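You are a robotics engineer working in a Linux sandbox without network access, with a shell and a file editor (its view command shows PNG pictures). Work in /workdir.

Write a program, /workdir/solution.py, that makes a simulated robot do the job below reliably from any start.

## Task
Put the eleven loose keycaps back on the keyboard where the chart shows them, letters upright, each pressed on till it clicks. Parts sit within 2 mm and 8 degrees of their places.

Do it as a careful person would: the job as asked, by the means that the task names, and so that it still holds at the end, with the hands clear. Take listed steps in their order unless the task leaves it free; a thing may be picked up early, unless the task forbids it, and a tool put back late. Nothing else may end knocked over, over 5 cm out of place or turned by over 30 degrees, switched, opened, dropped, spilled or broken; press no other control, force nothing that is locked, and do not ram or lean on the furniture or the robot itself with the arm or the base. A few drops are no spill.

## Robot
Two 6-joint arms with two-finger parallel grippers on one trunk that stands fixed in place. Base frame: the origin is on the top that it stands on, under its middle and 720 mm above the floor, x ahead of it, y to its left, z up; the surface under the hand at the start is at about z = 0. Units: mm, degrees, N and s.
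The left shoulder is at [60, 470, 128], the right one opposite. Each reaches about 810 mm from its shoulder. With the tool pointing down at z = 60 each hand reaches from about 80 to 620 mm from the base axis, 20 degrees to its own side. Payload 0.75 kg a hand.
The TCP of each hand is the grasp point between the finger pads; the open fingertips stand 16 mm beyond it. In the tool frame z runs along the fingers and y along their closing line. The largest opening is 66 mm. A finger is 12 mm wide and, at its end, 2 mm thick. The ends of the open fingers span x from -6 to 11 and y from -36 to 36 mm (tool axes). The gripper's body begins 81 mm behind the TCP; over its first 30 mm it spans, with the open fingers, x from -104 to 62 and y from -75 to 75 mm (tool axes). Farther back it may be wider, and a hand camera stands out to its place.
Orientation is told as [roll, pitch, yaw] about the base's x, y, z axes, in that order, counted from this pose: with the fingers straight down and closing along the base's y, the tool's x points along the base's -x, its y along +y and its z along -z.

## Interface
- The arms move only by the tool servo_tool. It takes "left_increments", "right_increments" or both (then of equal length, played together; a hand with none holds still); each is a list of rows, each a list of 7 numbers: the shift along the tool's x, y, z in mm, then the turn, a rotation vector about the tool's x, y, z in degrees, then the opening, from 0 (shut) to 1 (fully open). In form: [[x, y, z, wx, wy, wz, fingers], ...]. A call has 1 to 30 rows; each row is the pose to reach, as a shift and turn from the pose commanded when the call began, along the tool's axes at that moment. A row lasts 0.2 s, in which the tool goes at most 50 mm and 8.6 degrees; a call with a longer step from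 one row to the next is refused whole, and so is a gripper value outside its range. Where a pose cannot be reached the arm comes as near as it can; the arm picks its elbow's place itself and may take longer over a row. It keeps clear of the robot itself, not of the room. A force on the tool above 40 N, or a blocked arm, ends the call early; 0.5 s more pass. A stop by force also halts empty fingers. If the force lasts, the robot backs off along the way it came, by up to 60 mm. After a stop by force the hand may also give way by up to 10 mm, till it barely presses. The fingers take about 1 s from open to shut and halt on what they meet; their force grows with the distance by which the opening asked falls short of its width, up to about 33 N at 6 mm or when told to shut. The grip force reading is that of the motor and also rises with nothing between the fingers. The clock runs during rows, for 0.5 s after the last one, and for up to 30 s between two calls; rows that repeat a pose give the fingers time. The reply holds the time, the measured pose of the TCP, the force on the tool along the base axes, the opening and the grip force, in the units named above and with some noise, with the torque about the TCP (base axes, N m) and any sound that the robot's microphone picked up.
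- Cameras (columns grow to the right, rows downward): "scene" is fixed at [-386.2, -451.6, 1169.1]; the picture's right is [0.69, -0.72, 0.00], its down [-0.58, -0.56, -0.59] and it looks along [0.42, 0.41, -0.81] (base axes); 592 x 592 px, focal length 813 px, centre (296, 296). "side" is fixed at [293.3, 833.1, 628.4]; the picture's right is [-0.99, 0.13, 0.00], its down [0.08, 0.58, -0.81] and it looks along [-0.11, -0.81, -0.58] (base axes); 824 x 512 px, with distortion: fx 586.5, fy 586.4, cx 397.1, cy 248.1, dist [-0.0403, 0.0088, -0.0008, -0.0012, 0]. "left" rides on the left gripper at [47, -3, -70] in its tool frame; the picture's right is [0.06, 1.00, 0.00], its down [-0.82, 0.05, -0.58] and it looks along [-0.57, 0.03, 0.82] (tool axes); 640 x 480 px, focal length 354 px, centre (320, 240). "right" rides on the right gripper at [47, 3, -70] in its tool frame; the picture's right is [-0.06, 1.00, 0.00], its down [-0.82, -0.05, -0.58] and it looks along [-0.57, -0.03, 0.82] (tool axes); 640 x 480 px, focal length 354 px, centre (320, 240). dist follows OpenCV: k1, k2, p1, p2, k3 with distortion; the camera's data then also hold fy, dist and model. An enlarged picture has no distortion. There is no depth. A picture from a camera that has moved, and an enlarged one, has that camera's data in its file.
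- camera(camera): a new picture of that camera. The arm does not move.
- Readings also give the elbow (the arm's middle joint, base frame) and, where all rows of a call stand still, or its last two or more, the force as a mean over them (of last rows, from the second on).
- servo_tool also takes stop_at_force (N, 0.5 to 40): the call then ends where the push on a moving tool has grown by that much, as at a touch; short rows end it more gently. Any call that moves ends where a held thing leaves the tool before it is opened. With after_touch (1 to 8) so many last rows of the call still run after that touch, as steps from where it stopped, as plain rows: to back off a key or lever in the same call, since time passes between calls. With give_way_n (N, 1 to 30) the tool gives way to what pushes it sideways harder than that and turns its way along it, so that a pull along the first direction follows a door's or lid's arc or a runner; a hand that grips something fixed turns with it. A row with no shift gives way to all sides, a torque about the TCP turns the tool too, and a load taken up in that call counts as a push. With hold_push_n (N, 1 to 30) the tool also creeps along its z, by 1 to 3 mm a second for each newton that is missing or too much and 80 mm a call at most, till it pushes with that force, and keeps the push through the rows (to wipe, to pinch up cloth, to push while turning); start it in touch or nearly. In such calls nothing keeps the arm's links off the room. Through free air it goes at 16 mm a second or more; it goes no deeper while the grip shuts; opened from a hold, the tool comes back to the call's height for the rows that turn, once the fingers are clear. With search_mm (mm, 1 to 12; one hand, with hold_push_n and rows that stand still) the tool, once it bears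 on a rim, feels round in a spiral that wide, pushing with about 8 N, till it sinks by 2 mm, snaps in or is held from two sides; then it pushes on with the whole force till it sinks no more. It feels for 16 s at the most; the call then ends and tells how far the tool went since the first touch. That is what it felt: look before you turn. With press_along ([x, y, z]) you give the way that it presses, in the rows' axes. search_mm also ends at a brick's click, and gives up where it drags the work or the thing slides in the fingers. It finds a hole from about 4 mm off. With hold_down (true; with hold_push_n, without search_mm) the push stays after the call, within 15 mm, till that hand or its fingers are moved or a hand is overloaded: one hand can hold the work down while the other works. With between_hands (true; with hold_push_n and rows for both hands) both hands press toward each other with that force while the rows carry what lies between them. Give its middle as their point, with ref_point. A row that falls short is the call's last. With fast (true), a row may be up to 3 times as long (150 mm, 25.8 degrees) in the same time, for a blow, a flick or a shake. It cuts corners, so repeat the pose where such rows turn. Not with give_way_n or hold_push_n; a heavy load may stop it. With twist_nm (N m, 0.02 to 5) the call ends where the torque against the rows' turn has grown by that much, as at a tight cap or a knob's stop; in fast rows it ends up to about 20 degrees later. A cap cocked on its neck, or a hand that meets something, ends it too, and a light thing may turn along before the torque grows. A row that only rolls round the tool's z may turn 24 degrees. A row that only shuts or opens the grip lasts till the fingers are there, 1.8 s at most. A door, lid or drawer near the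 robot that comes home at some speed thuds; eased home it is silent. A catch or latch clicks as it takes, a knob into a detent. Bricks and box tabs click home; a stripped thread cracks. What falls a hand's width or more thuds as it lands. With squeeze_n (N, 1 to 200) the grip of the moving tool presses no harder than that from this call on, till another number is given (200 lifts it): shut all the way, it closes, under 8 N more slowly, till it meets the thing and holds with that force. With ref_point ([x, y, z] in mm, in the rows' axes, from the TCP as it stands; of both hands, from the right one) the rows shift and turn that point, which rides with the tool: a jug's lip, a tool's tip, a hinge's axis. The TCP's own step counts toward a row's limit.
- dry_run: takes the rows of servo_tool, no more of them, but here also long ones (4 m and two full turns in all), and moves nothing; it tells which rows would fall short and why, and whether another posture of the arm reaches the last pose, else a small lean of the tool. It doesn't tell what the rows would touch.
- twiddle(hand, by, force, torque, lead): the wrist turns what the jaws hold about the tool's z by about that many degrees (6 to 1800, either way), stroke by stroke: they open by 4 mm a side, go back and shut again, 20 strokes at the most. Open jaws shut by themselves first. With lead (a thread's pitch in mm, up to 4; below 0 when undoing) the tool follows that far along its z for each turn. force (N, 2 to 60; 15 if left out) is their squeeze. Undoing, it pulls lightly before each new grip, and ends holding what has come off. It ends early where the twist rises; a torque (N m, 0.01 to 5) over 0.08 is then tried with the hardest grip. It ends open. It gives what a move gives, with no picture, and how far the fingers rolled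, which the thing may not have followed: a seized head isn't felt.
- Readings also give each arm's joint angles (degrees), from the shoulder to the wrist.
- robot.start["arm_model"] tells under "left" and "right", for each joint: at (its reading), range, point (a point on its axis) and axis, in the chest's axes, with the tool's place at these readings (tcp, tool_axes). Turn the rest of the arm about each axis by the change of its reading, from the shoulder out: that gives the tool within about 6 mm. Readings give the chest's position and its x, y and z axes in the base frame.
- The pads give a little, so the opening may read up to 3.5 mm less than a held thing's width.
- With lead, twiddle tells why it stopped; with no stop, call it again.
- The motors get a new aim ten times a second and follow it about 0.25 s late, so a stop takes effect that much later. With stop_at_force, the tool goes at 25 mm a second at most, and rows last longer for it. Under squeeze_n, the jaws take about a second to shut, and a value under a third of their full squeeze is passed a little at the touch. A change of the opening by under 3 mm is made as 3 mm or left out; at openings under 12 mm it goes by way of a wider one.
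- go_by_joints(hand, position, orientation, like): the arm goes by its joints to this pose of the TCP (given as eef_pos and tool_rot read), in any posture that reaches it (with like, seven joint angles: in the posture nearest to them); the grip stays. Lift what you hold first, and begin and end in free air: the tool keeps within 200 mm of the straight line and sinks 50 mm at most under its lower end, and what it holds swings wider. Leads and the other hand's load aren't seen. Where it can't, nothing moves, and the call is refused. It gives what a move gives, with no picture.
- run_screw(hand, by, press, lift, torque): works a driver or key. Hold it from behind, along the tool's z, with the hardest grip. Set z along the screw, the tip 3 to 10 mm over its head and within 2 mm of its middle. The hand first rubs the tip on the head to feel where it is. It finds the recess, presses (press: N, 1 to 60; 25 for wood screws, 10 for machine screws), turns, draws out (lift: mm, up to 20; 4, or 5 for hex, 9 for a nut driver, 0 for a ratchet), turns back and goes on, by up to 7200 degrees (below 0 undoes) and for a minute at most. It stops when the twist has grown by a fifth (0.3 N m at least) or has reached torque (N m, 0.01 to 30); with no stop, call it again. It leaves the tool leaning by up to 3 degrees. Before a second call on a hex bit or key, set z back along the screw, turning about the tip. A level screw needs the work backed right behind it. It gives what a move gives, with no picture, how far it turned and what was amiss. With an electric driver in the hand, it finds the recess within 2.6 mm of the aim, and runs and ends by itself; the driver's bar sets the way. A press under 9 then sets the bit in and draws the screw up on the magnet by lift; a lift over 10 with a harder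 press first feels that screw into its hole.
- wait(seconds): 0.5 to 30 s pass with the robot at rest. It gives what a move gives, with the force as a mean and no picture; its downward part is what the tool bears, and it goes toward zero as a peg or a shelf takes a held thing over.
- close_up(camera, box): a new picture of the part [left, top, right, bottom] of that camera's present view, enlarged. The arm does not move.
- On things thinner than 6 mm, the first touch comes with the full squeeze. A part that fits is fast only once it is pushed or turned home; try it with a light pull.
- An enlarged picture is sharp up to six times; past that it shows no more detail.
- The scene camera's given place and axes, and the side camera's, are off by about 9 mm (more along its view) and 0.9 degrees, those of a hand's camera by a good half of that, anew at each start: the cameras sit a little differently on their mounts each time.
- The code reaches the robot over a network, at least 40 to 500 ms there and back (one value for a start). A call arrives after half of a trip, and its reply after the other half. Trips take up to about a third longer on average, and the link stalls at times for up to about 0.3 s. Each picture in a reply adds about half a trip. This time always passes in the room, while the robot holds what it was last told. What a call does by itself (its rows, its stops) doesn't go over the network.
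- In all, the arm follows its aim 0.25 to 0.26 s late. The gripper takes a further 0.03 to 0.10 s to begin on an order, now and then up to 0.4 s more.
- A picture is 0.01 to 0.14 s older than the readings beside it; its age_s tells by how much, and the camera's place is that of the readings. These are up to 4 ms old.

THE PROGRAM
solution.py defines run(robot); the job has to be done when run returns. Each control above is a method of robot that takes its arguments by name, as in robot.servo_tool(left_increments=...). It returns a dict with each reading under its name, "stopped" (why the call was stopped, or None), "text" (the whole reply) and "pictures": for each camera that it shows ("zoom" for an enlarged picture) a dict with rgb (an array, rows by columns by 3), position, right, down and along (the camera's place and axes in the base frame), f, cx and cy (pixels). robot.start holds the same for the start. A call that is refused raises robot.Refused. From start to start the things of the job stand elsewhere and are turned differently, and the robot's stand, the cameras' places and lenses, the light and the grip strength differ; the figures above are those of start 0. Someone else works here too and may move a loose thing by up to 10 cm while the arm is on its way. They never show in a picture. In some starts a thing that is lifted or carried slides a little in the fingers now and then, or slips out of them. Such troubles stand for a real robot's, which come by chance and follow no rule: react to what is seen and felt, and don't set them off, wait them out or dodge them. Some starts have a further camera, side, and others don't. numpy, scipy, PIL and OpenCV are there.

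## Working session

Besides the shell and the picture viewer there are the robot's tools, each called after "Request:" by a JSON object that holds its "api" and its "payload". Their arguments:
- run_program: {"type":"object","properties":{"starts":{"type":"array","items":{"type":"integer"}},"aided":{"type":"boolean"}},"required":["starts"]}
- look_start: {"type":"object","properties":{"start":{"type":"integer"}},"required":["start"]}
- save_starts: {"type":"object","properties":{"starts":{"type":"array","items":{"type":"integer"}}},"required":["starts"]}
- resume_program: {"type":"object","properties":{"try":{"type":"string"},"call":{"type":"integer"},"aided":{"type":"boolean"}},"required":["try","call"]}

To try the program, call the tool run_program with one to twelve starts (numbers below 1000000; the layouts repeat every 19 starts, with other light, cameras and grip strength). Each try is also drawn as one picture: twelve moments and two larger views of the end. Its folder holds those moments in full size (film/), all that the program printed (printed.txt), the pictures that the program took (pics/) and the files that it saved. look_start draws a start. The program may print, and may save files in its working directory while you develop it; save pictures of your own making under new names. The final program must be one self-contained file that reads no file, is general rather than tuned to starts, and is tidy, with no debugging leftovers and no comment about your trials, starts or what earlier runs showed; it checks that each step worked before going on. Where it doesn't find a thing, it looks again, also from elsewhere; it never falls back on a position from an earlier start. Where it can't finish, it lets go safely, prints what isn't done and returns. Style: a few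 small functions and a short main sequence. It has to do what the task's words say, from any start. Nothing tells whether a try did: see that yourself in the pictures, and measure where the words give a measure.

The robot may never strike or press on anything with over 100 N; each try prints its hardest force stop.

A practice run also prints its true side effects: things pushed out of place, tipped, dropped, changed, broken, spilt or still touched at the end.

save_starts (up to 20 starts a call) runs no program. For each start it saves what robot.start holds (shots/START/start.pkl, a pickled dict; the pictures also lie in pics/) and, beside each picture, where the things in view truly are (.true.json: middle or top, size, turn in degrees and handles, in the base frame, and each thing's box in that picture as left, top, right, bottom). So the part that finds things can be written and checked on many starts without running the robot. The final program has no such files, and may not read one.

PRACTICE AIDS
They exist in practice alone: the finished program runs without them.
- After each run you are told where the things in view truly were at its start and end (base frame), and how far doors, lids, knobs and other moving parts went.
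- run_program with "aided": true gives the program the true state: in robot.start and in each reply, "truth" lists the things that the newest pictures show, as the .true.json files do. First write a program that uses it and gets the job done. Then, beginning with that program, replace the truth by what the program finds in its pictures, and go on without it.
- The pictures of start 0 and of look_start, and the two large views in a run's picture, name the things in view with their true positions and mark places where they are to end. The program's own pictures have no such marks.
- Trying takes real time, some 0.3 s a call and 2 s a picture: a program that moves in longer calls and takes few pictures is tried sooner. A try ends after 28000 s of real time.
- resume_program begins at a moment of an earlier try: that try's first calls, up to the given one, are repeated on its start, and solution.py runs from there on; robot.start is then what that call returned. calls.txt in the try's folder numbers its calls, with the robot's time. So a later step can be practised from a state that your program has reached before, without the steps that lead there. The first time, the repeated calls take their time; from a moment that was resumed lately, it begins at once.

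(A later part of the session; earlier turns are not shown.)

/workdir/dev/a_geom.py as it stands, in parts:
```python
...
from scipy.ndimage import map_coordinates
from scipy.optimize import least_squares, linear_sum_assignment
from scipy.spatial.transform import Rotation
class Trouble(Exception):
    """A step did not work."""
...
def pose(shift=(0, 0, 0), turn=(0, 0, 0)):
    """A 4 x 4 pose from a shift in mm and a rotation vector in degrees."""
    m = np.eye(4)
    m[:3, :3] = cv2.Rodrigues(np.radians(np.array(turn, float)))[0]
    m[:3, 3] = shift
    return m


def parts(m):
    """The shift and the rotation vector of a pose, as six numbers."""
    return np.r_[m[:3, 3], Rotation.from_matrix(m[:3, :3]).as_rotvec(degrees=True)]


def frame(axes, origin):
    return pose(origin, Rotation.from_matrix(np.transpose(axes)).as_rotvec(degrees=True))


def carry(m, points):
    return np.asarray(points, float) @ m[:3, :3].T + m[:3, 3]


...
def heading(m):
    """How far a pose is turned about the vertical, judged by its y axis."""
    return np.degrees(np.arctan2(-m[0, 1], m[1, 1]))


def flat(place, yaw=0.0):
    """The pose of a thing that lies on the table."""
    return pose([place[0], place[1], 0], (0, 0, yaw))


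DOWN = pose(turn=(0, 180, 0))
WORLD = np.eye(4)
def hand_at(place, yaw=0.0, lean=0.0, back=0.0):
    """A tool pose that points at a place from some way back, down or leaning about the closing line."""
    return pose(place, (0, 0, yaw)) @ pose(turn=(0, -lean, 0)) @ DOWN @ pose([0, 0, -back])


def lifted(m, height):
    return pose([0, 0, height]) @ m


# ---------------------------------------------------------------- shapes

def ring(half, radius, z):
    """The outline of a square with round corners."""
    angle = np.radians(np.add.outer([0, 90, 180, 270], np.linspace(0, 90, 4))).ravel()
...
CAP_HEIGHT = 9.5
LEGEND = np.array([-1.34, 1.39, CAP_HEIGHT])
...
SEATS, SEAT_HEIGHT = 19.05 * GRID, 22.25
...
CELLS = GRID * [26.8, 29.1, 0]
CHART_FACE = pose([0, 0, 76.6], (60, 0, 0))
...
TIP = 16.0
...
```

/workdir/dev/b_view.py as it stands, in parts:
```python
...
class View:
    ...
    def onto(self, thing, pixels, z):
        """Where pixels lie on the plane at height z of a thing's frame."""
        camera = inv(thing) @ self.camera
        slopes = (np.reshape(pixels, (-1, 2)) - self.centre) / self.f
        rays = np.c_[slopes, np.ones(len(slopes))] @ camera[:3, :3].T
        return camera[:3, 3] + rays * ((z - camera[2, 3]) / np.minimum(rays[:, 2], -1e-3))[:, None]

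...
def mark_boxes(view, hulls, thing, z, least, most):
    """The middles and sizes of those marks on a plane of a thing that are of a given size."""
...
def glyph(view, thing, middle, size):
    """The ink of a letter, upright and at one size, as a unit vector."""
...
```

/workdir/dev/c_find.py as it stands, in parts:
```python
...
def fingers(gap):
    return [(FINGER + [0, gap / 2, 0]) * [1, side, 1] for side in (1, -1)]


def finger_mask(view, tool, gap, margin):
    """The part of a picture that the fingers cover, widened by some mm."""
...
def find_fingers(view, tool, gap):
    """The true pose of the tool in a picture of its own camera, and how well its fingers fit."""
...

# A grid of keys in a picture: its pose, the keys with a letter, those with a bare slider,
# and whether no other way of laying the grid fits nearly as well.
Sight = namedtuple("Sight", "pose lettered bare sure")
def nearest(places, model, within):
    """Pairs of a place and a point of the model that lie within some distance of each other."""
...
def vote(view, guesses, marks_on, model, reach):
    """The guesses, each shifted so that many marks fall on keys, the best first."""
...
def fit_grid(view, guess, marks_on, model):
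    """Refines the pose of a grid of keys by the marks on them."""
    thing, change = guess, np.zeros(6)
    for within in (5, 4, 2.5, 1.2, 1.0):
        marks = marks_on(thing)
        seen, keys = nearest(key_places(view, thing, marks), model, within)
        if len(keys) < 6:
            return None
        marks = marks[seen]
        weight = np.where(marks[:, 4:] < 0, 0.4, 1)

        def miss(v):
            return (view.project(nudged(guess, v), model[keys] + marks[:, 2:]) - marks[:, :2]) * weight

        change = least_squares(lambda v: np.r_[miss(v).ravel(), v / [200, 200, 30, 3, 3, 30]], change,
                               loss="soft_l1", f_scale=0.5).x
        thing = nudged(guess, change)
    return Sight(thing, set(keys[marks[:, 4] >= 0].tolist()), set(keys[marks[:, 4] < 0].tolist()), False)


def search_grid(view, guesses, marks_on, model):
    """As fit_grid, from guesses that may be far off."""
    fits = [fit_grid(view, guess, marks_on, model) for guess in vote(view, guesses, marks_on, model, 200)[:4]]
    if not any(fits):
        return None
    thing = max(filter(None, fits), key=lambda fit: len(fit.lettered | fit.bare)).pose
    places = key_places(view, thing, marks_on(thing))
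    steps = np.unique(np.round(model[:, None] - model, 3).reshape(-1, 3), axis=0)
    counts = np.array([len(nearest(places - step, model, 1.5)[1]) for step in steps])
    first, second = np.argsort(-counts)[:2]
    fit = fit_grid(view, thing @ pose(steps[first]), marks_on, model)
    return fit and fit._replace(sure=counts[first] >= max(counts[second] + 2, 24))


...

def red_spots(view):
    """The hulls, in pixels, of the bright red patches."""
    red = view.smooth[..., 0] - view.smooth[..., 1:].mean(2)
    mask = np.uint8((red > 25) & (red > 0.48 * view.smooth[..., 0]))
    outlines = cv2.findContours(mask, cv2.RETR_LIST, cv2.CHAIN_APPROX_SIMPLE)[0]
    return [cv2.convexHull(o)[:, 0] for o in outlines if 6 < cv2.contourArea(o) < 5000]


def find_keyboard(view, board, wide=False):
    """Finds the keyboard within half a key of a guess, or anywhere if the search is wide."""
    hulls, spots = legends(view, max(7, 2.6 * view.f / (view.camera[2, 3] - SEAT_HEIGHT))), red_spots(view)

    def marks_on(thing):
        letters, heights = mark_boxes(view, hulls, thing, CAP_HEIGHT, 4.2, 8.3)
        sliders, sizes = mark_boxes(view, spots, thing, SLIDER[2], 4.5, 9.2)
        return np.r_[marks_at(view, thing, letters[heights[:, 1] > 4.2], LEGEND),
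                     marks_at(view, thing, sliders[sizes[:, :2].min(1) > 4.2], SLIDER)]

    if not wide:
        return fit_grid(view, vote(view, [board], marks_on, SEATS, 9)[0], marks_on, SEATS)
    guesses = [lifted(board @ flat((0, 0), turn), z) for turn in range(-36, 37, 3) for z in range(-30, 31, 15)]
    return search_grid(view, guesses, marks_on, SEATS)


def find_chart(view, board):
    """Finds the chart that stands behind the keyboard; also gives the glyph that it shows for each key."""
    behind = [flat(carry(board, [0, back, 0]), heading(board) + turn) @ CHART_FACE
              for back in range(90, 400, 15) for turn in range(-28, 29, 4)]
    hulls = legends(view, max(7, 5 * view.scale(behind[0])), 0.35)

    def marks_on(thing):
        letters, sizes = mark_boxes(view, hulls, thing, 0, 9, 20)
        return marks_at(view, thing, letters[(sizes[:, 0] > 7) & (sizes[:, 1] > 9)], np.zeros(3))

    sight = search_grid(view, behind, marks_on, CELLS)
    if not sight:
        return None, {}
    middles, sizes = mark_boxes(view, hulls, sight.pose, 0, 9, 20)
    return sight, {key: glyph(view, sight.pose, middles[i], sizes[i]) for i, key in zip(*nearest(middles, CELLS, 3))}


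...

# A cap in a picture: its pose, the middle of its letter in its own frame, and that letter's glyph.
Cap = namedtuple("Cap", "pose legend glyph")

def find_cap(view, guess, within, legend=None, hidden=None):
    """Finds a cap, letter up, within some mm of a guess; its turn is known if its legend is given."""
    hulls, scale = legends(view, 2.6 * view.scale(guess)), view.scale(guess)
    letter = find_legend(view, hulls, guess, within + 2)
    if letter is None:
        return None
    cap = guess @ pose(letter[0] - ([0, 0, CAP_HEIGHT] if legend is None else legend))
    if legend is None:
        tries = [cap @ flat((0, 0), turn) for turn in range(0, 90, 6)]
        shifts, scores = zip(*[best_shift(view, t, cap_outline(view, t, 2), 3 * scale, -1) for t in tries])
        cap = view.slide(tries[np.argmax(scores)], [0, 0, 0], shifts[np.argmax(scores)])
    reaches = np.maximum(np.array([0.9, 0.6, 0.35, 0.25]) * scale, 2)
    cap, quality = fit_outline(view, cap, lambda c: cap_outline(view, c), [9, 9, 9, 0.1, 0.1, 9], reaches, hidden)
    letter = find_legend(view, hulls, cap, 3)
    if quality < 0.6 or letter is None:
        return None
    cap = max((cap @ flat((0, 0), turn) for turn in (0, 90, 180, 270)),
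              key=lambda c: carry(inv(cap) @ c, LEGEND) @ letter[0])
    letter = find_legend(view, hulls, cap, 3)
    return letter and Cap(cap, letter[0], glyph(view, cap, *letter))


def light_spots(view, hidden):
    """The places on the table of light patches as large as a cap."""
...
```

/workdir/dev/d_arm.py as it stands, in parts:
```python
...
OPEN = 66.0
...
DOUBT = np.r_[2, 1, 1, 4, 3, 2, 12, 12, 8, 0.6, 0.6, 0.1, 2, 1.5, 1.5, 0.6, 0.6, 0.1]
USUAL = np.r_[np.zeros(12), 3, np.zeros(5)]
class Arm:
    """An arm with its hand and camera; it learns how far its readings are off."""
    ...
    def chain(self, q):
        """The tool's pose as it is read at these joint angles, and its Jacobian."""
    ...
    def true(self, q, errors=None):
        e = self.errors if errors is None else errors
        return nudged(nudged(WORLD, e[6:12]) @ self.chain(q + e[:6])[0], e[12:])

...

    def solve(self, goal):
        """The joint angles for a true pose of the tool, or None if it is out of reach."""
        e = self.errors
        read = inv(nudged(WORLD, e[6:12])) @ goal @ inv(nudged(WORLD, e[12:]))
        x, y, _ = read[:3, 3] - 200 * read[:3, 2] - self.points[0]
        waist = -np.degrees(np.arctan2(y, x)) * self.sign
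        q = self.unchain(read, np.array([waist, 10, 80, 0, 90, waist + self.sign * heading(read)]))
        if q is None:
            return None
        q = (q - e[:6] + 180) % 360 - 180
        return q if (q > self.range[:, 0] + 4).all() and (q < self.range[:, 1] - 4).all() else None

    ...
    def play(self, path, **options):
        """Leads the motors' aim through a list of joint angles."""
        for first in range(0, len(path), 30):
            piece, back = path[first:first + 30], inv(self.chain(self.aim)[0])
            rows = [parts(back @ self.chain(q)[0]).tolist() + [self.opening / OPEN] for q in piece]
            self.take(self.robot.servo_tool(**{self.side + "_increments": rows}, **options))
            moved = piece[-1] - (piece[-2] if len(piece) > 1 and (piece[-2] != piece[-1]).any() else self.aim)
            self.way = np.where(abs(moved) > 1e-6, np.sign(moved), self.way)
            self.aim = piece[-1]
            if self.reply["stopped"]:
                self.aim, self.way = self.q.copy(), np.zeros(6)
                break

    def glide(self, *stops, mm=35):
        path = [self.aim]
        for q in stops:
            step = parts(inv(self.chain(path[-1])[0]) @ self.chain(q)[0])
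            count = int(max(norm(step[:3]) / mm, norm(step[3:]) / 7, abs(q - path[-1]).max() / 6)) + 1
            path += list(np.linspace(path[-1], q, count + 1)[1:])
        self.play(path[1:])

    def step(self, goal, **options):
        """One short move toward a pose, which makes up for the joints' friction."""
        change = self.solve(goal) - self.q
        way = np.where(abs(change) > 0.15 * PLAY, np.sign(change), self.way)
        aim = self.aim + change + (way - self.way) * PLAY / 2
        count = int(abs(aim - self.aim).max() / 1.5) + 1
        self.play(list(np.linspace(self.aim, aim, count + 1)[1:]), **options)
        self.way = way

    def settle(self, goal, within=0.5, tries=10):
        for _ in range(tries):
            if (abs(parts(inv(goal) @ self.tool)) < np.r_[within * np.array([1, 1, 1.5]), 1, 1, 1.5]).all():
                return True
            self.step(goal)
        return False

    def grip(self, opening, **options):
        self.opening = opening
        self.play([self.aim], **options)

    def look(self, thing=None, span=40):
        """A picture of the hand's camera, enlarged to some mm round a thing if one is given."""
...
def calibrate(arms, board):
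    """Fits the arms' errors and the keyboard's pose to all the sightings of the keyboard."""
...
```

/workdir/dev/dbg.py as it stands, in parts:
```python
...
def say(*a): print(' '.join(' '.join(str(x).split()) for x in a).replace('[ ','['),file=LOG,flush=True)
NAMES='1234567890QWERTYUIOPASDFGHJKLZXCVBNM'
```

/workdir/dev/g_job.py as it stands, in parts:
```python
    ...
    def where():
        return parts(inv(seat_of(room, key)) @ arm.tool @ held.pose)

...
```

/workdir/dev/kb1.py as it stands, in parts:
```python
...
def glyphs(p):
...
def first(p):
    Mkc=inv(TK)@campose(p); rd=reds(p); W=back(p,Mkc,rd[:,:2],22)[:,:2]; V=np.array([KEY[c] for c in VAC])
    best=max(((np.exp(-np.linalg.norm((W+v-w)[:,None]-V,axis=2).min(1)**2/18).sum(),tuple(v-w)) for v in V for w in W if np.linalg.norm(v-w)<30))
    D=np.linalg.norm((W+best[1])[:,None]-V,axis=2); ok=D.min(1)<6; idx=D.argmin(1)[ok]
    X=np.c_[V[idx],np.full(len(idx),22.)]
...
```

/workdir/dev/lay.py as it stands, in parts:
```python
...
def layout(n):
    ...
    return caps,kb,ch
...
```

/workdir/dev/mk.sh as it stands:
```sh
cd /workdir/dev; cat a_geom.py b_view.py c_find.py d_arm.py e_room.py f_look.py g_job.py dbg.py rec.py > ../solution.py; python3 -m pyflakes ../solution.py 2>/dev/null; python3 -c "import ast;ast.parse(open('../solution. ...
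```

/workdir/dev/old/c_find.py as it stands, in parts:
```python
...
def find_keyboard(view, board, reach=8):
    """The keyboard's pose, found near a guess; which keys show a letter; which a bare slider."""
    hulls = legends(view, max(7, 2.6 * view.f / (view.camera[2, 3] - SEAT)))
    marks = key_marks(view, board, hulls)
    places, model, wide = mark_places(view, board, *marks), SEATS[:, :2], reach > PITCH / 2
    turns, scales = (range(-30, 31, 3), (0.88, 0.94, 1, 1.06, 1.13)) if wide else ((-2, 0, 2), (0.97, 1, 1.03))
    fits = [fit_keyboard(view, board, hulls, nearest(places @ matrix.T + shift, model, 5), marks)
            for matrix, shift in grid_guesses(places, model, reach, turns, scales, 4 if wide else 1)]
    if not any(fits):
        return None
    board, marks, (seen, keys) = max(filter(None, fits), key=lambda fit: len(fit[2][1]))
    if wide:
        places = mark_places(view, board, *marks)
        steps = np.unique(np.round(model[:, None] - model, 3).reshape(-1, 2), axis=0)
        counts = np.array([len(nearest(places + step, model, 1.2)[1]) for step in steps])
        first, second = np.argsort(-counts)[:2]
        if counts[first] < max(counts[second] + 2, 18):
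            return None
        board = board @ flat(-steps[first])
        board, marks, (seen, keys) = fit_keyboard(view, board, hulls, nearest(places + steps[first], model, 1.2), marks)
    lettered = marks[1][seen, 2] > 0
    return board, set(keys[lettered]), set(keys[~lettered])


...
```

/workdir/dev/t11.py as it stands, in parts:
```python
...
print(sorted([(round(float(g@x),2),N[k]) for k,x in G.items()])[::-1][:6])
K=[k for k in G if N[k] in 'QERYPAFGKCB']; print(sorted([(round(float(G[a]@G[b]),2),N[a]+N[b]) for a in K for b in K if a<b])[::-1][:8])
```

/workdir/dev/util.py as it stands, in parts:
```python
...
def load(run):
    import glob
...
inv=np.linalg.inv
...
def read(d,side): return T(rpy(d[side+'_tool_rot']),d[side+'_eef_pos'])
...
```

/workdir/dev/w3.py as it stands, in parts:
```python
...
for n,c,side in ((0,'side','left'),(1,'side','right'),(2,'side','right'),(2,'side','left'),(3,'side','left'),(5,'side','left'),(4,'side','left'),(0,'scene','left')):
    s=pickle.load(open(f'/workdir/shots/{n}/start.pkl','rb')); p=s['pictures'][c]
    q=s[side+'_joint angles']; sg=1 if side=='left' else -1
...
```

```bash
cd /workdir/dev; mkdir -p v011; cp [a-g]_*.py v011/
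python3 - <<'E'
def sub(f,a,b):
    s=open(f).read(); assert s.count(a)==1,(f,a,s.count(a)); open(f,'w').write(s.replace(a,b))
sub('a_geom.py','least_squares, linear_sum_assignment','least_squares')
sub('a_geom.py','''    return pose([0, 0, height]) @ m
''','''    return pose([0, 0, height]) @ m


def backed(tool, length):
    """A tool pose drawn back along its fingers."""
    return tool @ pose([0, 0, -length])
''')
sub('a_geom.py','''    return pose(place, (0, 0, yaw)) @ pose(turn=(0, -lean, 0)) @ DOWN @ pose([0, 0, -back])''',
'''    return backed(pose(place, (0, 0, yaw)) @ pose(turn=(0, -lean, 0)) @ DOWN, back)''')
# glyphs of a grid
sub('c_find.py','''def red_spots(view):''','''def read_keys(view, hulls, thing, places, least, most):
    """The glyphs of the letters that stand at some places of a thing, by the number of the place."""
    middles, sizes = mark_boxes(view, hulls, thing, places[0, 2], least, most)
    return {int(key): glyph(view, thing, middles[i], sizes[i]) for i, key in zip(*nearest(middles, places, least / 3))}


def red_spots(view):''')
sub('c_find.py','''    if not sight:
        return None, {}
    middles, sizes = mark_boxes(view, hulls, sight.pose, 0, 9, 20)
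    return sight, {key: glyph(view, sight.pose, middles[i], sizes[i]) for i, key in zip(*nearest(middles, CELLS, 3))}
''','''    return sight and sight._replace(lettered=read_keys(view, hulls, sight.pose, CELLS, 9, 20))
''')
sub('c_find.py','''    """Finds the chart that stands behind the keyboard; also gives the glyph that it shows for each key."""''','''    """Finds the chart that stands behind the keyboard."""''')
sub('c_find.py','''    if not wide:
        return fit_grid(view, vote(view, [board], marks_on, SEATS, 9)[0], marks_on, SEATS)
    guesses = [lifted(board @ flat((0, 0), turn), z) for turn in range(-36, 37, 3) for z in range(-30, 31, 15)]
    return search_grid(view, guesses, marks_on, SEATS)
''','''    if wide:
        guesses = [lifted(board @ flat((0, 0), turn), z) for turn in range(-36, 37, 3) for z in range(-30, 31, 15)]
        sight = search_grid(view, guesses, marks_on, SEATS)
    else:
        sight = fit_grid(view, vote(view, [board], marks_on, SEATS, 9)[0], marks_on, SEATS)
    return sight and sight._replace(lettered=read_keys(view, hulls, sight.pose, SEATS + LEGEND, 4.2, 8.3))
''')
sub('c_find.py','''# A grid of keys in a picture: its pose, the keys with a letter, those with a bare slider,''','''# A grid of keys in a picture: its pose, the keys with a letter and their glyphs, those with a bare slider,''')
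sub('c_find.py','''    return Sight(thing, set(keys[marks[:, 4] >= 0].tolist()), set(keys[marks[:, 4] < 0].tolist()), False)''','''    return Sight(thing, dict.fromkeys(keys[marks[:, 4] >= 0]), set(keys[marks[:, 4] < 0].tolist()), False)''')
sub('c_find.py','''len(fit.lettered | fit.bare)''','''len(fit.lettered) + len(fit.bare)''')
sub('c_find.py','''# A cap in a picture: its pose, the middle of its letter in its own frame, and that letter's glyph.
Cap = namedtuple("Cap", "pose legend glyph")''','''# A cap in a picture: its pose, the middle and the size of its letter in its own frame, and that letter's glyph.
Cap = namedtuple("Cap", "pose legend size glyph")''')
sub('c_find.py','Cap(cap, letter[0], glyph(view, cap, *letter))','Cap(cap, *letter, glyph(view, cap, *letter))')
open('c_find.py','a').write('''

def table_depth(view):
    """How far ahead the red top of the table is seen to reach."""
    rows, columns = np.nonzero(cv2.erode(np.uint8(view.smooth[..., 0] > 1.3 * view.smooth[..., 1] + 3), np.ones((7, 7))))
    return np.percentile(view.onto(WORLD, np.c_[columns, rows], 0)[:, 0], 99.8) if len(rows) > 5000 else 0.0
''')
# arm
sub('d_arm.py','''                self.aim, self.way = self.q.copy(), np.zeros(6)
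                break
''','''                self.aim, self.way = self.q.copy(), np.zeros(6)
                raise Trouble(self.reply["stopped"])
''')
sub('d_arm.py','''    def glide(self, *stops, mm=35):
        path = [self.aim]
        for q in stops:
            step = parts(inv(self.chain(path[-1])[0]) @ self.chain(q)[0])
            count = int(max(norm(step[:3]) / mm, norm(step[3:]) / 7, abs(q - path[-1]).max() / 6)) + 1
            path += list(np.linspace(path[-1], q, count + 1)[1:])
        self.play(path[1:])
''','''    def glide(self, *stops):
        path = [self.aim]
        for q in stops:
            paces = np.array([self.chain(at)[1] @ (q - path[-1]) for at in np.linspace(path[-1], q, 6)])
            count = max(norm(paces[:, :3], axis=1).max() / 38, norm(paces[:, 3:], axis=1).max() / 8,
                        abs(q - path[-1]).max() / 8)
            path += list(np.linspace(path[-1], q, int(count) + 2)[1:])
        self.play(path[1:])
''')
sub('d_arm.py','''        change = self.solve(goal) - self.q
''','''        q = self.solve(goal)
        if q is None:
            raise Trouble(f"the {self.side} hand cannot reach {goal[:3, 3].round()}")
        change = q - self.q
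''')
sub('d_arm.py','''    def solve(self, goal):''','''    def elbow(self, q):
        """The pose of the upper arm."""
        waist, shoulder = (q + self.errors[:6])[:2]
        return self.chest @ pose(self.points[1], (0, 0, -self.sign * waist)) @ pose(turn=(0, shoulder, 0))

    def solve(self, goal):''')
E
cat > e_room.py <<'E'


# ---------------------------------------------------------------- clearance

def block(low, high):
    """Points that fill a box."""
    steps = [np.linspace(a, b, int((b - a) / 16) + 2) for a, b in zip(low, high)]
    return np.stack(np.meshgrid(*steps), -1).reshape(-1, 3)


# The hand behind its fingers, in the tool frame: rail, bracket, camera and wrist.
HAND = np.concatenate([block((-28, -76, -105), (28, 76, -60)), block((-106, -26, -138), (0, 26, -85)),
                       block((0, -14, -105), (64, 14, -68)), block((-32, -32, -230), (32, 32, -105))])
# The corners of the elbow, in the upper arm's frame.
ELBOW = np.array([[x, y * side, z] for x, y, z in ((-20, 25, 315), (15, 47, 315), (60, 57, 300)) for side in (1, -1)])
# A wall may stand right beside the right arm's foot.
FOOT_RADIUS = 102


class Room:
    """The arms, and what is known of the things round them."""

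    def __init__(self, robot):
        self.arms = [Arm(robot, side) for side in ("left", "right")]
        self.working = list(self.arms)
        self.board = self.chart = None
        self.depth, self.wall = 520.0, self.arms[1].points[0, 1] - FOOT_RADIUS
        self.bare, self.glyphs, self.spots = set(), {}, []

    def distances(self, points):
        """How far each point is from the walls, the trunk, the arms' feet, the keyboard and the chart."""
        gaps = [self.depth - points[:, 0], points[:, 1] - self.wall, norm(points[:, :2], axis=1) - 45]
        gaps += [norm((points - arm.points[0])[:, :2], axis=1) - 75 for arm in self.arms]
        if self.board is not None:
            gaps.append((abs(carry(inv(self.board), points)) - [149, 54, CAP_HEIGHT]).max(1))
        if self.chart is not None:
            x, y, z = carry(inv(self.chart), points).T
            gaps.append(np.max([abs(x) - 211, z, 0.68 * y - 0.73 * z - 80, points[:, 2] - 180], axis=0))
        return np.array(gaps)

    def clearances(self, arm, q, opening):
        """How far an arm is from each thing, the last of them the loose caps on the table."""
        back = np.linspace(0, 76, 7)
        finger = np.c_[np.minimum(6 + 0.36 * back, 27), opening / 2 + np.minimum(2 + 0.47 * back, 30), TIP - back]
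        points = carry(arm.true(q), np.concatenate([HAND] + [finger * [x, y, 1] for x in (-1, 0, 1) for y in (-1, 1)]))
        return np.r_[self.distances(points).min(1), carry(arm.elbow(q), ELBOW)[:, 1].min() - self.wall,
                     points[:len(HAND), 2].min(), points[:, 2].min() - CAP_HEIGHT]

    def allows(self, arm, tool, opening, margin):
        q = arm.solve(tool)
        return q is not None and self.clearances(arm, q, opening)[:-1].min() > margin

    def reaches(self, arm, tool, opening):
        """Whether a hand can come down to a pose, with its fingertips clear of the other caps."""
        tips = carry(tool, [[0, opening / 2 + 2, TIP], [0, -opening / 2 - 2, TIP]])
        return (all(norm(tips - spot, axis=1).min() > 18 for spot in self.spots)
                and all(self.allows(arm, backed(tool, back), opening, 6) for back in (0, 40)))

    def in_sight(self, view, place):
        return self.distances(np.linspace(place, view.camera[:3, 3], 80)).min() > 3

    def viewpoint(self, arm, place, yaw, back):
        """A pose that shows a place beside the fingers, leaning as far as the arm's reach asks; or None."""
        outward = np.subtract(place, arm.points[0])[:2]
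        axis = np.array([outward[1], -outward[0], 0]) / norm(outward)
        for lean in (0, 10, -10, 20, -20, 30, -30, 40):
            tool = pose(place, axis * lean) @ hand_at([0, 0, 0], yaw, 0, back) @ pose([0.21 * back - 32, 0, 0])
            if self.allows(arm, tool, arm.opening, 18) and arm.solve(lifted(tool, 30)) is not None:
                return tool

    def passable(self, arm, stops):
        """Whether a way keeps well clear of everything, or else as clear as it is at its two ends."""
        gaps = np.array([self.clearances(arm, q, arm.opening) for a, b in zip(stops, stops[1:])
                         for q in np.linspace(a, b, int(abs(b - a).max() / 4) + 2)])
        gone = np.concatenate([np.full(int(abs(b - a).max() / 4) + 2, i) for i, (a, b) in enumerate(zip(stops, stops[1:]))])
        least = np.where(gone[:, None] == 0, gaps[0], np.where(gone[:, None] == gone[-1], gaps[-1], 17))
        return (gaps > np.minimum(least, 17) - 2).all()

    def travel(self, arm, goal):
        """Takes a hand to a pose by a way that is clear, and as low as may be."""
        def raised(tool, height):
            return backed(tool, max(height - tool[2, 3], 0) / -tool[2, 2])

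        for other in [a for a in self.working if a is not arm]:
            self.park(other)
        self.working, here = [arm], arm.tool
        routes = [[raised(here, z), raised(goal, z)] for z in (48, 80, 130, 190, 240)]
        routes += [[raised(here, z), hand_at([x, y * arm.sign, top], heading(like)), raised(goal, z)]
                   for z, top in ((48, 60), (80, 90), (48, 150), (80, 230), (130, 230), (240, 240))
                   for x, y in ((290, 260), (380, 380), (170, 150)) for like in (here, goal)]
        for route in routes:
            stops = [arm.solve(m) for m in route + [goal]]
            if all(q is not None for q in stops) and self.passable(arm, [arm.q] + stops):
                return arm.glide(*stops)
        raise Trouble(f"the {arm.side} hand has no clear way to {goal[:3, 3].round()}")

    def park(self, arm):
        others, self.working = [a for a in self.working if a is not arm], []
        self.travel(arm, hand_at([310, 400 * arm.sign, 235]))
        self.working = others
E
```

```text
(no output)
```

```bash
cd /workdir/dev; python3 - <<'E'
s=open('e_room.py').read()
a=s.index('    def passable'); b=s.index('    def travel')
s=s[:a]+'''    def passable(self, arm, stops):
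        """Whether a way keeps well clear of everything but for its two ends, where it may begin closer."""
        path = np.concatenate([np.linspace(a, b, int(abs(b - a).max() / 4) + 2) for a, b in zip(stops, stops[1:])])
        gone = np.r_[0, np.cumsum(abs(np.diff(path, axis=0))[:, :3].max(1))][:, None]
        gaps = np.array([self.clearances(arm, q, arm.opening) for q in path])
        least = np.minimum(gaps[0] + gone, gaps[-1] + gone[-1] - gone)
        return (gaps > np.minimum(least, 17) - 3).all()

'''+s[b:]
open('e_room.py','w').write(s)
E
cat > f_look.py <<'E'


# ---------------------------------------------------------------- looking round

LETTER_BLOCK = np.array([-25, 10, 0])
# Places to look at, lane by lane, that cover the table.
LANES = [np.array([x, y, 0]) for y, first in ((-230, 40), (230, 40), (400, 200), (-400, 200), (-70, 110), (70, 110))
         for x in range(first, 640, 130)]


def arm_for(room, place):
    return min(room.arms, key=lambda arm: norm((place - arm.points[0])[:2]))


def learn_mount(room, arm):
    """Finds where the hand's camera truly sits, from the fingers in its picture."""
    fits = []
    for x, y, yaw in ((310, 400, 0), (290, 260, -60), (170, 180, 0), (310, 330, 90)):
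        room.travel(arm, hand_at([x, y * arm.sign, 235], yaw * arm.sign))
        view = arm.look()
        tool, quality = find_fingers(view, arm.tool, arm.gap)
        fits.append((quality, inv(tool) @ view.camera))
        if quality > 0.9:
            break
    quality, arm.mount = max(fits, key=lambda fit: fit[0])
    say('mount', len(fits), round(quality, 2))
    if quality < 0.6:
        raise Trouble(f"the {arm.side} camera does not show its fingers")


def level(board):
    return lifted(flat(board[:2, 3], heading(board)), SEAT_HEIGHT)


def locate_keyboard(room, arm):
    """Looks from place to place till the keyboard is seen for certain."""
    known = [] if room.board is None else [carry(room.board, LETTER_BLOCK)]
    for place in known + [[x, y, SEAT_HEIGHT] for y in (20, -90, 130) for x in (270, 350, 190)]:
        for back in (210, 160, 135):
            tool = room.viewpoint(arm, place, 0, back)
            if tool is None:
                break
            room.travel(arm, tool)
            view = arm.look()
            sight = find_keyboard(view, level(flat(place, -90)), wide=True)
            if sight is None:
                break
            if sight.sure:
                room.board = level(sight.pose)
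                return view, sight
            place = carry(sight.pose, LETTER_BLOCK)
    raise Trouble("the keyboard was not found")


def learn_arm(room, arm):
    """Calibrates an arm by views of the keyboard from all sides, and notes the bare switches."""
    def note(view, sight):
        arm.sightings.append((arm.q, inv(view.camera) @ sight.pose))
        room.board = calibrate(room.arms, room.board)
        room.bare = (room.bare | sight.bare) - set(sight.lettered)

    note(*locate_keyboard(room, arm))
    for aside, yaw, back in ((0, 0, 150), (25, 45, 130), (-20, -90, 130), (-40, 90, 130), (-25, -170, 130)):
        tool = room.viewpoint(arm, carry(room.board, LETTER_BLOCK + [aside * arm.sign, 0, 0]), yaw * arm.sign, back)
        if tool is not None:
            room.travel(arm, tool)
            view = arm.look()
            sight = find_keyboard(view, room.board)
            if sight and len(sight.lettered) > 7 and room.bare.isdisjoint(sight.lettered):
                note(view, sight)
    say('arm', len(arm.sightings), parts(room.board)[[0, 1, 5]], arm.errors[:6], len(room.bare))
    if len(arm.sightings) < 3:
        raise Trouble(f"the {arm.side} hand does not see the keyboard well enough")


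def read_chart(room):
    """Finds the chart, and the letter that it shows for each bare switch."""
    for aside, back, lean, arm in product((0, 70, -70), (190, 130, 260), (38, 50), room.arms[::-1]):
        tool = hand_at(carry(room.board, [aside - 25, back, 63]), heading(room.board) + 90, lean, 215) @ pose([20, 0, 0])
        if tool[2, 3] < 215 or not room.allows(arm, tool, OPEN, 18):
            continue
        room.travel(arm, tool)
        sight = find_chart(arm.look(), room.board)
        if sight and len(sight.lettered) > 20:
            sight = find_chart(arm.look(sight.pose @ pose([-35, 15, 0]), 230), room.board)
            if sight and sight.sure:
                room.chart, room.glyphs = sight.pose, sight.lettered | room.glyphs
                if room.bare <= set(room.glyphs):
                    return
    raise Trouble("the chart could not be read")


def look_for_caps(room, arm, place, yaw):
    """Notes the spots round a place where a loose cap seems to lie."""
    arm.opening = OPEN
    tool = room.viewpoint(arm, place, yaw, 260)
    if tool is not None:
        room.travel(arm, tool)
        view = arm.look()
        room.depth = max(room.depth, table_depth(view))
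        for spot in light_spots(view, finger_mask(view, arm.tool, arm.gap, 2)):
            if room.in_sight(view, spot) and all(norm(spot - known) > 22 for known in room.spots):
                room.spots.append(spot)


def survey(room, near=None, yaw=0):
    """Looks over the table, from near a place outward, till there is a spot for each bare switch."""
    places = [p for p in LANES if near is None or norm(p - near) < 260]
    if near is not None:
        places.sort(key=lambda p: norm(p - near) + 150 * (arm_for(room, p) not in room.working))
    for place in places:
        if len(room.spots) < len(room.bare) and room.distances(place[None]).min() > -30:
            look_for_caps(room, arm_for(room, place), place, yaw * np.sign(place[1]))
    say('spots', len(room.spots), len(room.bare), round(room.depth))
E
cat > g_job.py <<'E'


# ---------------------------------------------------------------- fitting caps

GRIP_DEPTH, AJAR, SQUEEZE = 4.8, 28.0, 16


def see_cap(arm, guess, within, legend=None):
    view = arm.look(guess, 30 + 2 * within)
    return find_cap(view, guess, within, legend, finger_mask(view, arm.tool, arm.gap, 1))


def identify(room, spot):
    """Looks closely at a spot; gives the cap that lies there and the key that it belongs on."""
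    arm = arm_for(room, spot)
    arm.opening = OPEN
    for yaw in (0, 90, -90, 160):
        tool = room.viewpoint(arm, spot, yaw * arm.sign, 110)
        if tool is None:
            continue
        room.travel(arm, tool)
        cap = see_cap(arm, flat(spot), 22)
        if cap:
            scores = sorted([(0, None)] + [(cap.glyph @ room.glyphs[key], key) for key in room.bare], reverse=True)
            say('cap', NAMES[scores[0][1]], parts(cap.pose)[[0, 1, 2, 5]], np.round([scores[0][0], scores[1][0]], 2))
            if scores[0][0] > max(0.9, scores[1][0] + 0.04):
                return cap, scores[0][1]
    raise Trouble(f"no cap could be read at {spot[:2].round()}")


def grasps(leans=(0,)):
    """Poses of the tool in a cap's frame, with the fingertips on the upper part of its walls."""
    return [hand_at([0, 0, CAP_HEIGHT - GRIP_DEPTH], yaw, lean, TIP) for lean in leans for yaw in (90, 0, 180, -90)]


def seat_of(room, key):
    return room.board @ pose(SEATS[key])


def direct_ways(room, cap, key):
    """The arms and grasps that can take a cap straight to its seat."""
    for arm in sorted(room.arms, key=lambda a: norm((cap[:3, 3] + seat_of(room, key)[:3, 3] - 2 * a.points[0])[:2])):
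        for grasp in grasps():
            if room.reaches(arm, cap @ grasp, AJAR) and room.reaches(arm, lifted(seat_of(room, key), 12) @ grasp, AJAR):
                yield arm, grasp


def free_places(room, near):
    """Places on the table with room round them, the nearest first."""
    places = np.array(list(product(range(100, 460, 30), range(-330, 331, 30), [5])))
    places = [p for p in places[room.distances(places).min(0) > 45] if all(norm(p - spot) > 50 for spot in room.spots)]
    return sorted(places, key=lambda p: norm(p - near))


def relay(room, cap, key):
    """An arm, a grasp and a free place on the table from where the cap can go on to its seat."""
    for grasp, arm in product(grasps((0, 15, -15, 25, -25)), room.arms):
        if room.reaches(arm, cap @ grasp, AJAR):
            for place, yaw in product(free_places(room, carry(room.board, [0, -120, 0])), (-90, 0, 180)):
                rest = flat(place, yaw)
                if room.reaches(arm, rest @ grasp, AJAR) and any(direct_ways(room, rest, key)):
                    return arm, grasp, rest
    raise Trouble(f"no hand can take the cap at {cap[:2, 3].round()}")


def pick(room, arm, cap, grasp):
    """Takes a cap up; gives it with its pose in the tool frame."""
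    arm.opening = AJAR
    room.travel(arm, backed(cap.pose @ grasp, 35))
    for back, within in ((30, 14), (9, 3)):
        arm.settle(backed(cap.pose @ grasp, back), 1.5)
        cap = see_cap(arm, cap.pose, within, cap.legend)
        if cap is None:
            raise Trouble("the cap is not where it was")
    n = arm.settle(cap.pose @ grasp, 0.9)
    say(' down', n, parts(inv(cap.pose @ grasp) @ arm.tool)[:3], cap.pose[2, 3].round(2), cap.legend[:2])
    arm.grip(0, squeeze_n=SQUEEZE)
    if not 12 < arm.gap < 17.5:
        raise Trouble("the fingers missed the cap")
    arm.step(backed(arm.tool, 12))
    held = see_cap(arm, arm.tool @ inv(grasp), 5, cap.legend)
    if held is None:
        raise Trouble("the cap is not in the fingers")
    held = held._replace(pose=inv(arm.tool) @ held.pose)
    say(' held', parts(grasp @ held.pose)[[0, 1, 2, 5]], held.legend[:2] - cap.legend[:2], arm.gap)
    return held


def check_hold(arm, held):
    """Makes sure that the held cap has not moved in the fingers."""
    view = arm.look(arm.tool @ held.pose)
    match = glyph(view, arm.tool @ held.pose, held.legend, held.size) @ held.glyph
    say(' hold', round(match, 2), arm.gap)
    if match < 0.6:
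        raise Trouble("the cap has moved in the fingers")


def set_down(room, arm, in_hand, rest):
    """Lays what the hand holds on the table."""
    tool = rest @ inv(in_hand)
    room.travel(arm, backed(tool, 25))
    for back in (6, -1):
        arm.settle(backed(tool, back), 1.5, 3)
    arm.grip(AJAR)
    arm.step(backed(arm.tool, 25))


def track_keyboard(room, arm):
    """Takes the keyboard's pose from a new picture, whose letters must agree with the chart."""
    sight = find_keyboard(arm.look(), room.board)
    matches = [ink @ room.glyphs.get(key, 0 * ink) for key, ink in sight.lettered.items()] if sight else []
    say(' kb', sight and (len(sight.bare), parts(inv(room.board) @ sight.pose)), len(matches), np.sort(matches)[:3])
    if len(matches) < 4 or np.median(matches) < 0.8:
        raise Trouble("the keyboard is not where it was")
    room.board = sight.pose


def press(arm, height):
    """Pushes down by steps till a click is heard, or till the push is firm; height tells how far it has to go."""
    eased = arm.aim
    try:
        for push in range(8):
            say('   ', height().round(2), arm.force, arm.heard)
            if arm.heard or arm.force[2] > 30 or (push > 1 and height() > 3.5):
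                break
            arm.glide(arm.aim + arm.solve(lifted(arm.tool, -3)) - arm.q)
    except Trouble:
        return
    arm.glide(eased)


def seat(room, arm, held, key):
    """Sets the held cap on its stem and presses it on till it clicks."""
    def over(height):
        return lifted(seat_of(room, key), height) @ inv(held.pose)

    def height():
        return (inv(seat_of(room, key)) @ arm.tool @ held.pose)[2, 3]

    room.travel(arm, over(35))
    for _ in range(4):
        arm.settle(over(14), 1.5)
        track_keyboard(room, arm)
        check_hold(arm, held)
        n = arm.settle(over(7), 0.6)
        say(' try', n, parts(inv(seat_of(room, key)) @ arm.tool @ held.pose))
        arm.heard, above = "", arm.aim
        arm.step(over(0))
        press(arm, height)
        if arm.heard:
            arm.grip(arm.gap + 3.5)
            room.bare.remove(key)
            arm.step(backed(arm.tool, 30))
            room.board = level(room.board)
            return
        arm.glide(above)
    raise Trouble("the cap did not click")


def fit_cap(room, spot):
    cap, key = identify(room, spot)
    if not any(direct_ways(room, cap.pose, key)):
        arm, grasp, rest = relay(room, cap.pose, key)
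        say('relay', arm.side, parts(rest)[[0, 1, 5]])
        set_down(room, arm, pick(room, arm, cap, grasp).pose, rest)
        cap = cap._replace(pose=rest)
    arm, grasp = next(direct_ways(room, cap.pose, key))
    say('direct', arm.side, round(heading(grasp)))
    seat(room, arm, pick(room, arm, cap, grasp), key)


def let_go(room, arm):
    """Frees a hand after a step has failed; a cap that it still holds is laid on the table."""
    holding = arm.opening == 0 and arm.gap > 8
    if not holding:
        arm.grip(max(arm.gap, 18))
    if arm.tool[2, 3] < 80:
        arm.step(backed(arm.tool, 25))
    if holding:
        for place, yaw in product(free_places(room, arm.tool[:3, 3]), (heading(arm.tool), 0)):
            if room.reaches(arm, flat(place, yaw - 90) @ grasps()[0], AJAR):
                set_down(room, arm, inv(grasps()[0]), flat(place, yaw - 90))
                return room.spots.append(place)


def fit_caps(room):
    near = None
    for attempt in range(len(room.bare) + 12):
        if near is not None:
            survey(room, near)
        for yaw in (0, 90):
            if not room.spots:
                survey(room, yaw=yaw)
        if not room.spots or not room.bare:
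            return
        spot = min(room.spots, key=lambda s: arm_for(room, s) not in room.working)
        room.spots, near = [s for s in room.spots if s is not spot], None
        try:
            fit_cap(room, spot)
        except Trouble as trouble:
            arm = room.working[0]
            say('TROUBLE', trouble, len(arm.robot.log), arm.tool[:3, 3].round(), arm.gap)
            near = arm.tool[:3, 3] * [1, 1, 0]
            let_go(room, arm)


def body(robot):
    room = Room(robot)
    for arm in room.arms:
        learn_mount(room, arm)
        learn_arm(room, arm)
    read_chart(room)
    fit_caps(room)
    say('LEFT', [NAMES[k] for k in room.bare])
    for arm in room.arms:
        room.park(arm)
E
cat > p1.py <<'E'
"""Offline test of the planner on all layouts, with an arm that goes exactly where it is told."""
import util,pickle,sys,time,lay
for f in ('a_geom','b_view','c_find','d_arm','e_room','f_look','g_job'): exec(open(f+'.py').read())
def say(*a): pass
NAMES='1234567890QWERTYUIOPASDFGHJKLZXCVBNM'; ORDER='QERYPAFGKCB'
class R: pass
rng=np.random.default_rng(int(sys.argv[1]))
def play(self,path,**o):
    self.q=self.aim=path[-1]; rows[0]+=len(path)
Arm.play=play
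for n in map(int,sys.argv[2:]) if sys.argv[2:] else range(19):
    t0=time.time(); r=R(); r.start=pickle.load(open(f'/workdir/shots/{n}/start.pkl','rb')); rows=[0]
    room=Room(r); caps,kb,ch=lay.layout(n); out=[]
    for a in room.arms: a.errors=USUAL+rng.normal(size=18)*DOUBT*np.r_[np.full(6,.8),np.full(12,.3)]
    def attempt(what,f):
        try: return f()
        except Trouble as t: out.append(f'[{what}: {t}]')
    board=level(flat(kb['centre'],-90))
    for a in room.arms:
        for x, y, yaw in ((310, 400, 0), (290, 260, -60), (170, 180, 0), (310, 330, 90)):
            attempt('mount',lambda:room.travel(a,hand_at([x,y*a.sign,235],yaw*a.sign)))
        for place,back in (([270,20,22],210),(carry(board,LETTER_BLOCK),160)):
            tool=room.viewpoint(a,place,0,back)
            attempt('locate',lambda:room.travel(a,tool)) if tool is not None else out.append('nolocate')
        room.board=board; k=0
        for aside, yaw, back in ((0, 0, 150), (25, 45, 130), (-20, -90, 130), (-40, 90, 130), (-25, -170, 130)):
            tool = room.viewpoint(a, carry(room.board, LETTER_BLOCK + [aside * a.sign, 0, 0]), yaw * a.sign, back)
            if tool is not None: attempt('learn',lambda:room.travel(a,tool)); k+=1
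        if k<5: out.append(f'views {k}')
    k=0
    for aside, back, lean, a in product((0,), (190, 130), (38, 50), room.arms[::-1]):
        tool = hand_at(carry(room.board, [aside - 25, back, 63]), heading(room.board) + 90, lean, 215) @ pose([20, 0, 0])
        if tool[2, 3] >= 215 and room.allows(a, tool, OPEN, 18) and k<2: attempt('chart',lambda:room.travel(a,tool)); k+=1
    if k<2: out.append(f'chartviews {k}')
    room.chart=flat(carry(flat(ch['centre'],ch['yaw']),[0,-22,0]),ch['yaw'])@CHART_FACE; room.depth=kb['centre'][0]+375
    miss=[]
    for yaw in (0,90):
      for p in LANES:
        if room.distances(p[None]).min()>-30:
            a=arm_for(room,p); tool=room.viewpoint(a,p,yaw*a.sign,260)
            if tool is None: miss.append((int(p[0]),int(p[1]),yaw))
            else: attempt(f'lane{p}',lambda:room.travel(a,tool))
    C=[flat(c['centre'],c['yaw']) for c in caps]; relays=''; r0=rows[0]
    for i,c in enumerate(C):
        room.spots=[d[:3,3]+[0,0,5] for d in C[i+1:]]; key=NAMES.index(ORDER[i if len(C)==11 else rng.integers(11)])
        def job():
            global relays
            a=arm_for(room,c[:3,3]); a.opening=OPEN; tools=[t for t in (room.viewpoint(a,c[:3,3],yaw*a.sign,110) for yaw in (0,90,-90,160)) if t is not None]
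            if len(tools)<2: out.append(f'idviews {len(tools)} {c[:2,3]}')
            for t in tools[:2][::-1]: room.travel(a,t)
            def take(a,cap,g):
                a.opening=AJAR; room.travel(a,backed(cap@g,35)); a.opening=0; a.glide(a.solve(backed(cap@g,9)))
            cap=c
            if not any(direct_ways(room,cap,key)):
                a,g,rest=relay(room,cap,key); take(a,cap,g); room.travel(a,backed(rest@g,25)); cap=rest
                relays+=f" {ORDER[i]}{round(np.degrees(np.arccos(-g[2,2])))}"
            a,g=next(direct_ways(room,cap,key)); take(a,cap,g); room.travel(a,lifted(seat_of(room,key),35)@g); a.opening=18; a.glide(a.solve(lifted(seat_of(room,key),25)@g))
        attempt(f'{ORDER[i]} {c[:2,3]}',job)
    for a in room.arms: attempt('park',lambda:room.park(a))
    print(n,f'{time.time()-t0:.0f}s rows',rows[0]-r0,'relays',relays,'nolane',[m[:2] for m in miss if m[2]==0],len(miss),*out,flush=True)
E
(python3 p1.py 0 0 1 2 3 4 5 6 7 8 9 > /tmp/o1 2>&1 & python3 p1.py 0 10 11 12 13 14 15 16 17 18 > /tmp/o2 2>&1; wait); cat /tmp/o1 /tmp/o2 | cut -c1-420
```

```text
0 14s rows 1014 relays  Q0 Y0 F0 C0 nolane [] 4
1 14s rows 946 relays  Y0 F0 C0 nolane [] 4
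2 15s rows 1005 relays  Q0 Y0 A0 K0 nolane [] 4
3 13s rows 964 relays  Q0 F0 C0 nolane [] 4
4 231s rows 983 relays  Q25 Y15 F15 nolane [] 3 [P [ 335. -299.]: the right hand has no clear way to [211. -27.  78.]]
5 11s rows 965 relays  Y0 F0 C0 nolane [] 4
6 11s rows 811 relays  Q0 nolane [] 3
7 12s rows 928 relays  Q0 Y15 nolane [(630, -70), (630, 70)] 6
8 15s rows 1045 relays  Q0 R15 F15 C0 B25 nolane [(630, 70)] 5
9 12s rows 961 relays  Y0 F0 C0 nolane [] 4
10 14s rows 905 relays  Q0 nolane [(630, 70)] 5
11 34s rows 414 relays  Q0 E15 nolane [(630, 70)] 5 [P [ 217. -392.]: the right hand has no clear way to [261. -27.  78.]] [A [356. 168.]: the right hand has no clear way to [ 310. -400.  235.]] [F [ 343. -140.]: the right hand has no clear way to [ 343. -149.  110.]] [G [ 40. 214.]: the right hand has no clear way to [ 310. -400.  235.]] [K [160. 156.]: the right hand has no clear way to [ 310. -400.  235.]] [C [ 28
12 18s rows 1068 relays  Q15 E25 G0 nolane [] 4
13 37s rows 229 relays  Q0 nolane [(630, 70)] 5 [R [131. 341.]: the left hand has no clear way to [261.  38.  78.]] [Y [ 374. -202.]: the left hand has no clear way to [310. 400. 235.]] [P [ 244. -453.]: the left hand has no clear way to [310. 400. 235.]] [A [158. 169.]: the left hand has no clear way to [158. 178. 110.]] [F [ 162. -288.]: the left hand has no clear way to [310. 400. 235.]] [G [207. 349.]: the left h
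14 14s rows 931 relays  Y0 F0 C0 nolane [] 4
15 18s rows 1012 relays  Q0 P15 C0 nolane [] 4
16 16s rows 952 relays  Y0 P15 F0 C0 nolane [(200, -400)] 6
17 13s rows 1055 relays  Q0 Y0 F0 C0 nolane [] 4
18 13s rows 964 relays  Q0 F0 C0 nolane [] 4
```

```bash
cd /workdir/dev; cat > p2.py <<'E'
s=open('p1.py').read()
s=s.replace("Arm.play=play","""Arm.play=play
old=Room.travel; seen=[0]
def travel(self,arm,goal):
    try: old(self,arm,goal)
    except Trouble:
        if seen[0]<1:
            seen[0]+=1; N='far side pole footL footR kb chart elbow table tips'.split()
            print(N,'\\nq',arm.q.round(),self.clearances(arm,arm.q,arm.opening).round(),'\\ng',arm.solve(goal).round(),self.clearances(arm,arm.solve(goal),arm.opening).round())
            for z in (48,80):
                st=[arm.q]+[arm.solve(m) for m in (backed(arm.tool,max(z-arm.tool[2,3],0)),goal)]
                path = np.concatenate([np.linspace(a, b, 20) for a, b in zip(st, st[1:])]); print(np.min([self.clearances(arm,q,arm.opening) for q in path],0).round())
        raise
Room.travel=travel""").replace("t0=time.time();","t0=time.time(); seen[0]=0;").replace("*out,flush","*out[:1],flush")
exec(s)
E
python3 p2.py 0 10 11 12 13 | cut -c1-200
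```

```text
10 12s rows 905 relays  Q0 nolane [(630, 70)] 5
['far', 'side', 'pole', 'footL', 'footR', 'kb', 'chart', 'elbow', 'table', 'tips'] 
q [ 30. -18. 151.  -3.  49. -20.] [311. 109. 322. 717.  36. 186. 201.  21.  90.   4.] 
g [ 67.  29.  77.  -2.  76. 156.] [280. 439. 140. 396. 305.  30. 146. 217. 138.  52.]
[215. 109. 140. 396.  36.  30. 136.  13.  90.   4.]
[217. 109. 140. 396.  36.  30. 142.   1.  90.   4.]
11 31s rows 414 relays  Q0 E15 nolane [(630, 70)] 5 [P [ 217. -392.]: the right hand has no clear way to [261. -27.  78.]]
12 14s rows 1068 relays  Q15 E25 G0 nolane [] 4
['far', 'side', 'pole', 'footL', 'footR', 'kb', 'chart', 'elbow', 'table', 'tips'] 
q [ 64. -27. 158.  -0.  49.  26.] [ 384.  832.  240.   11.  659.  121.  184. 1083.   90.    4.] 
g [ 69.  27.  81.  -0.  72. -25.] [280. 504. 140. 338. 363.  30. 110. 845. 138.  52.]
[280. 504. 136.  11. 363.  30. 110. 845.  90.   4.]
[280. 504. 135.  11. 363.  30. 110. 845.  90.   4.]
13 31s rows 229 relays  Q0 nolane [(630, 70)] 5 [R [131. 341.]: the left hand has no clear way to [261.  38.  78.]]
```

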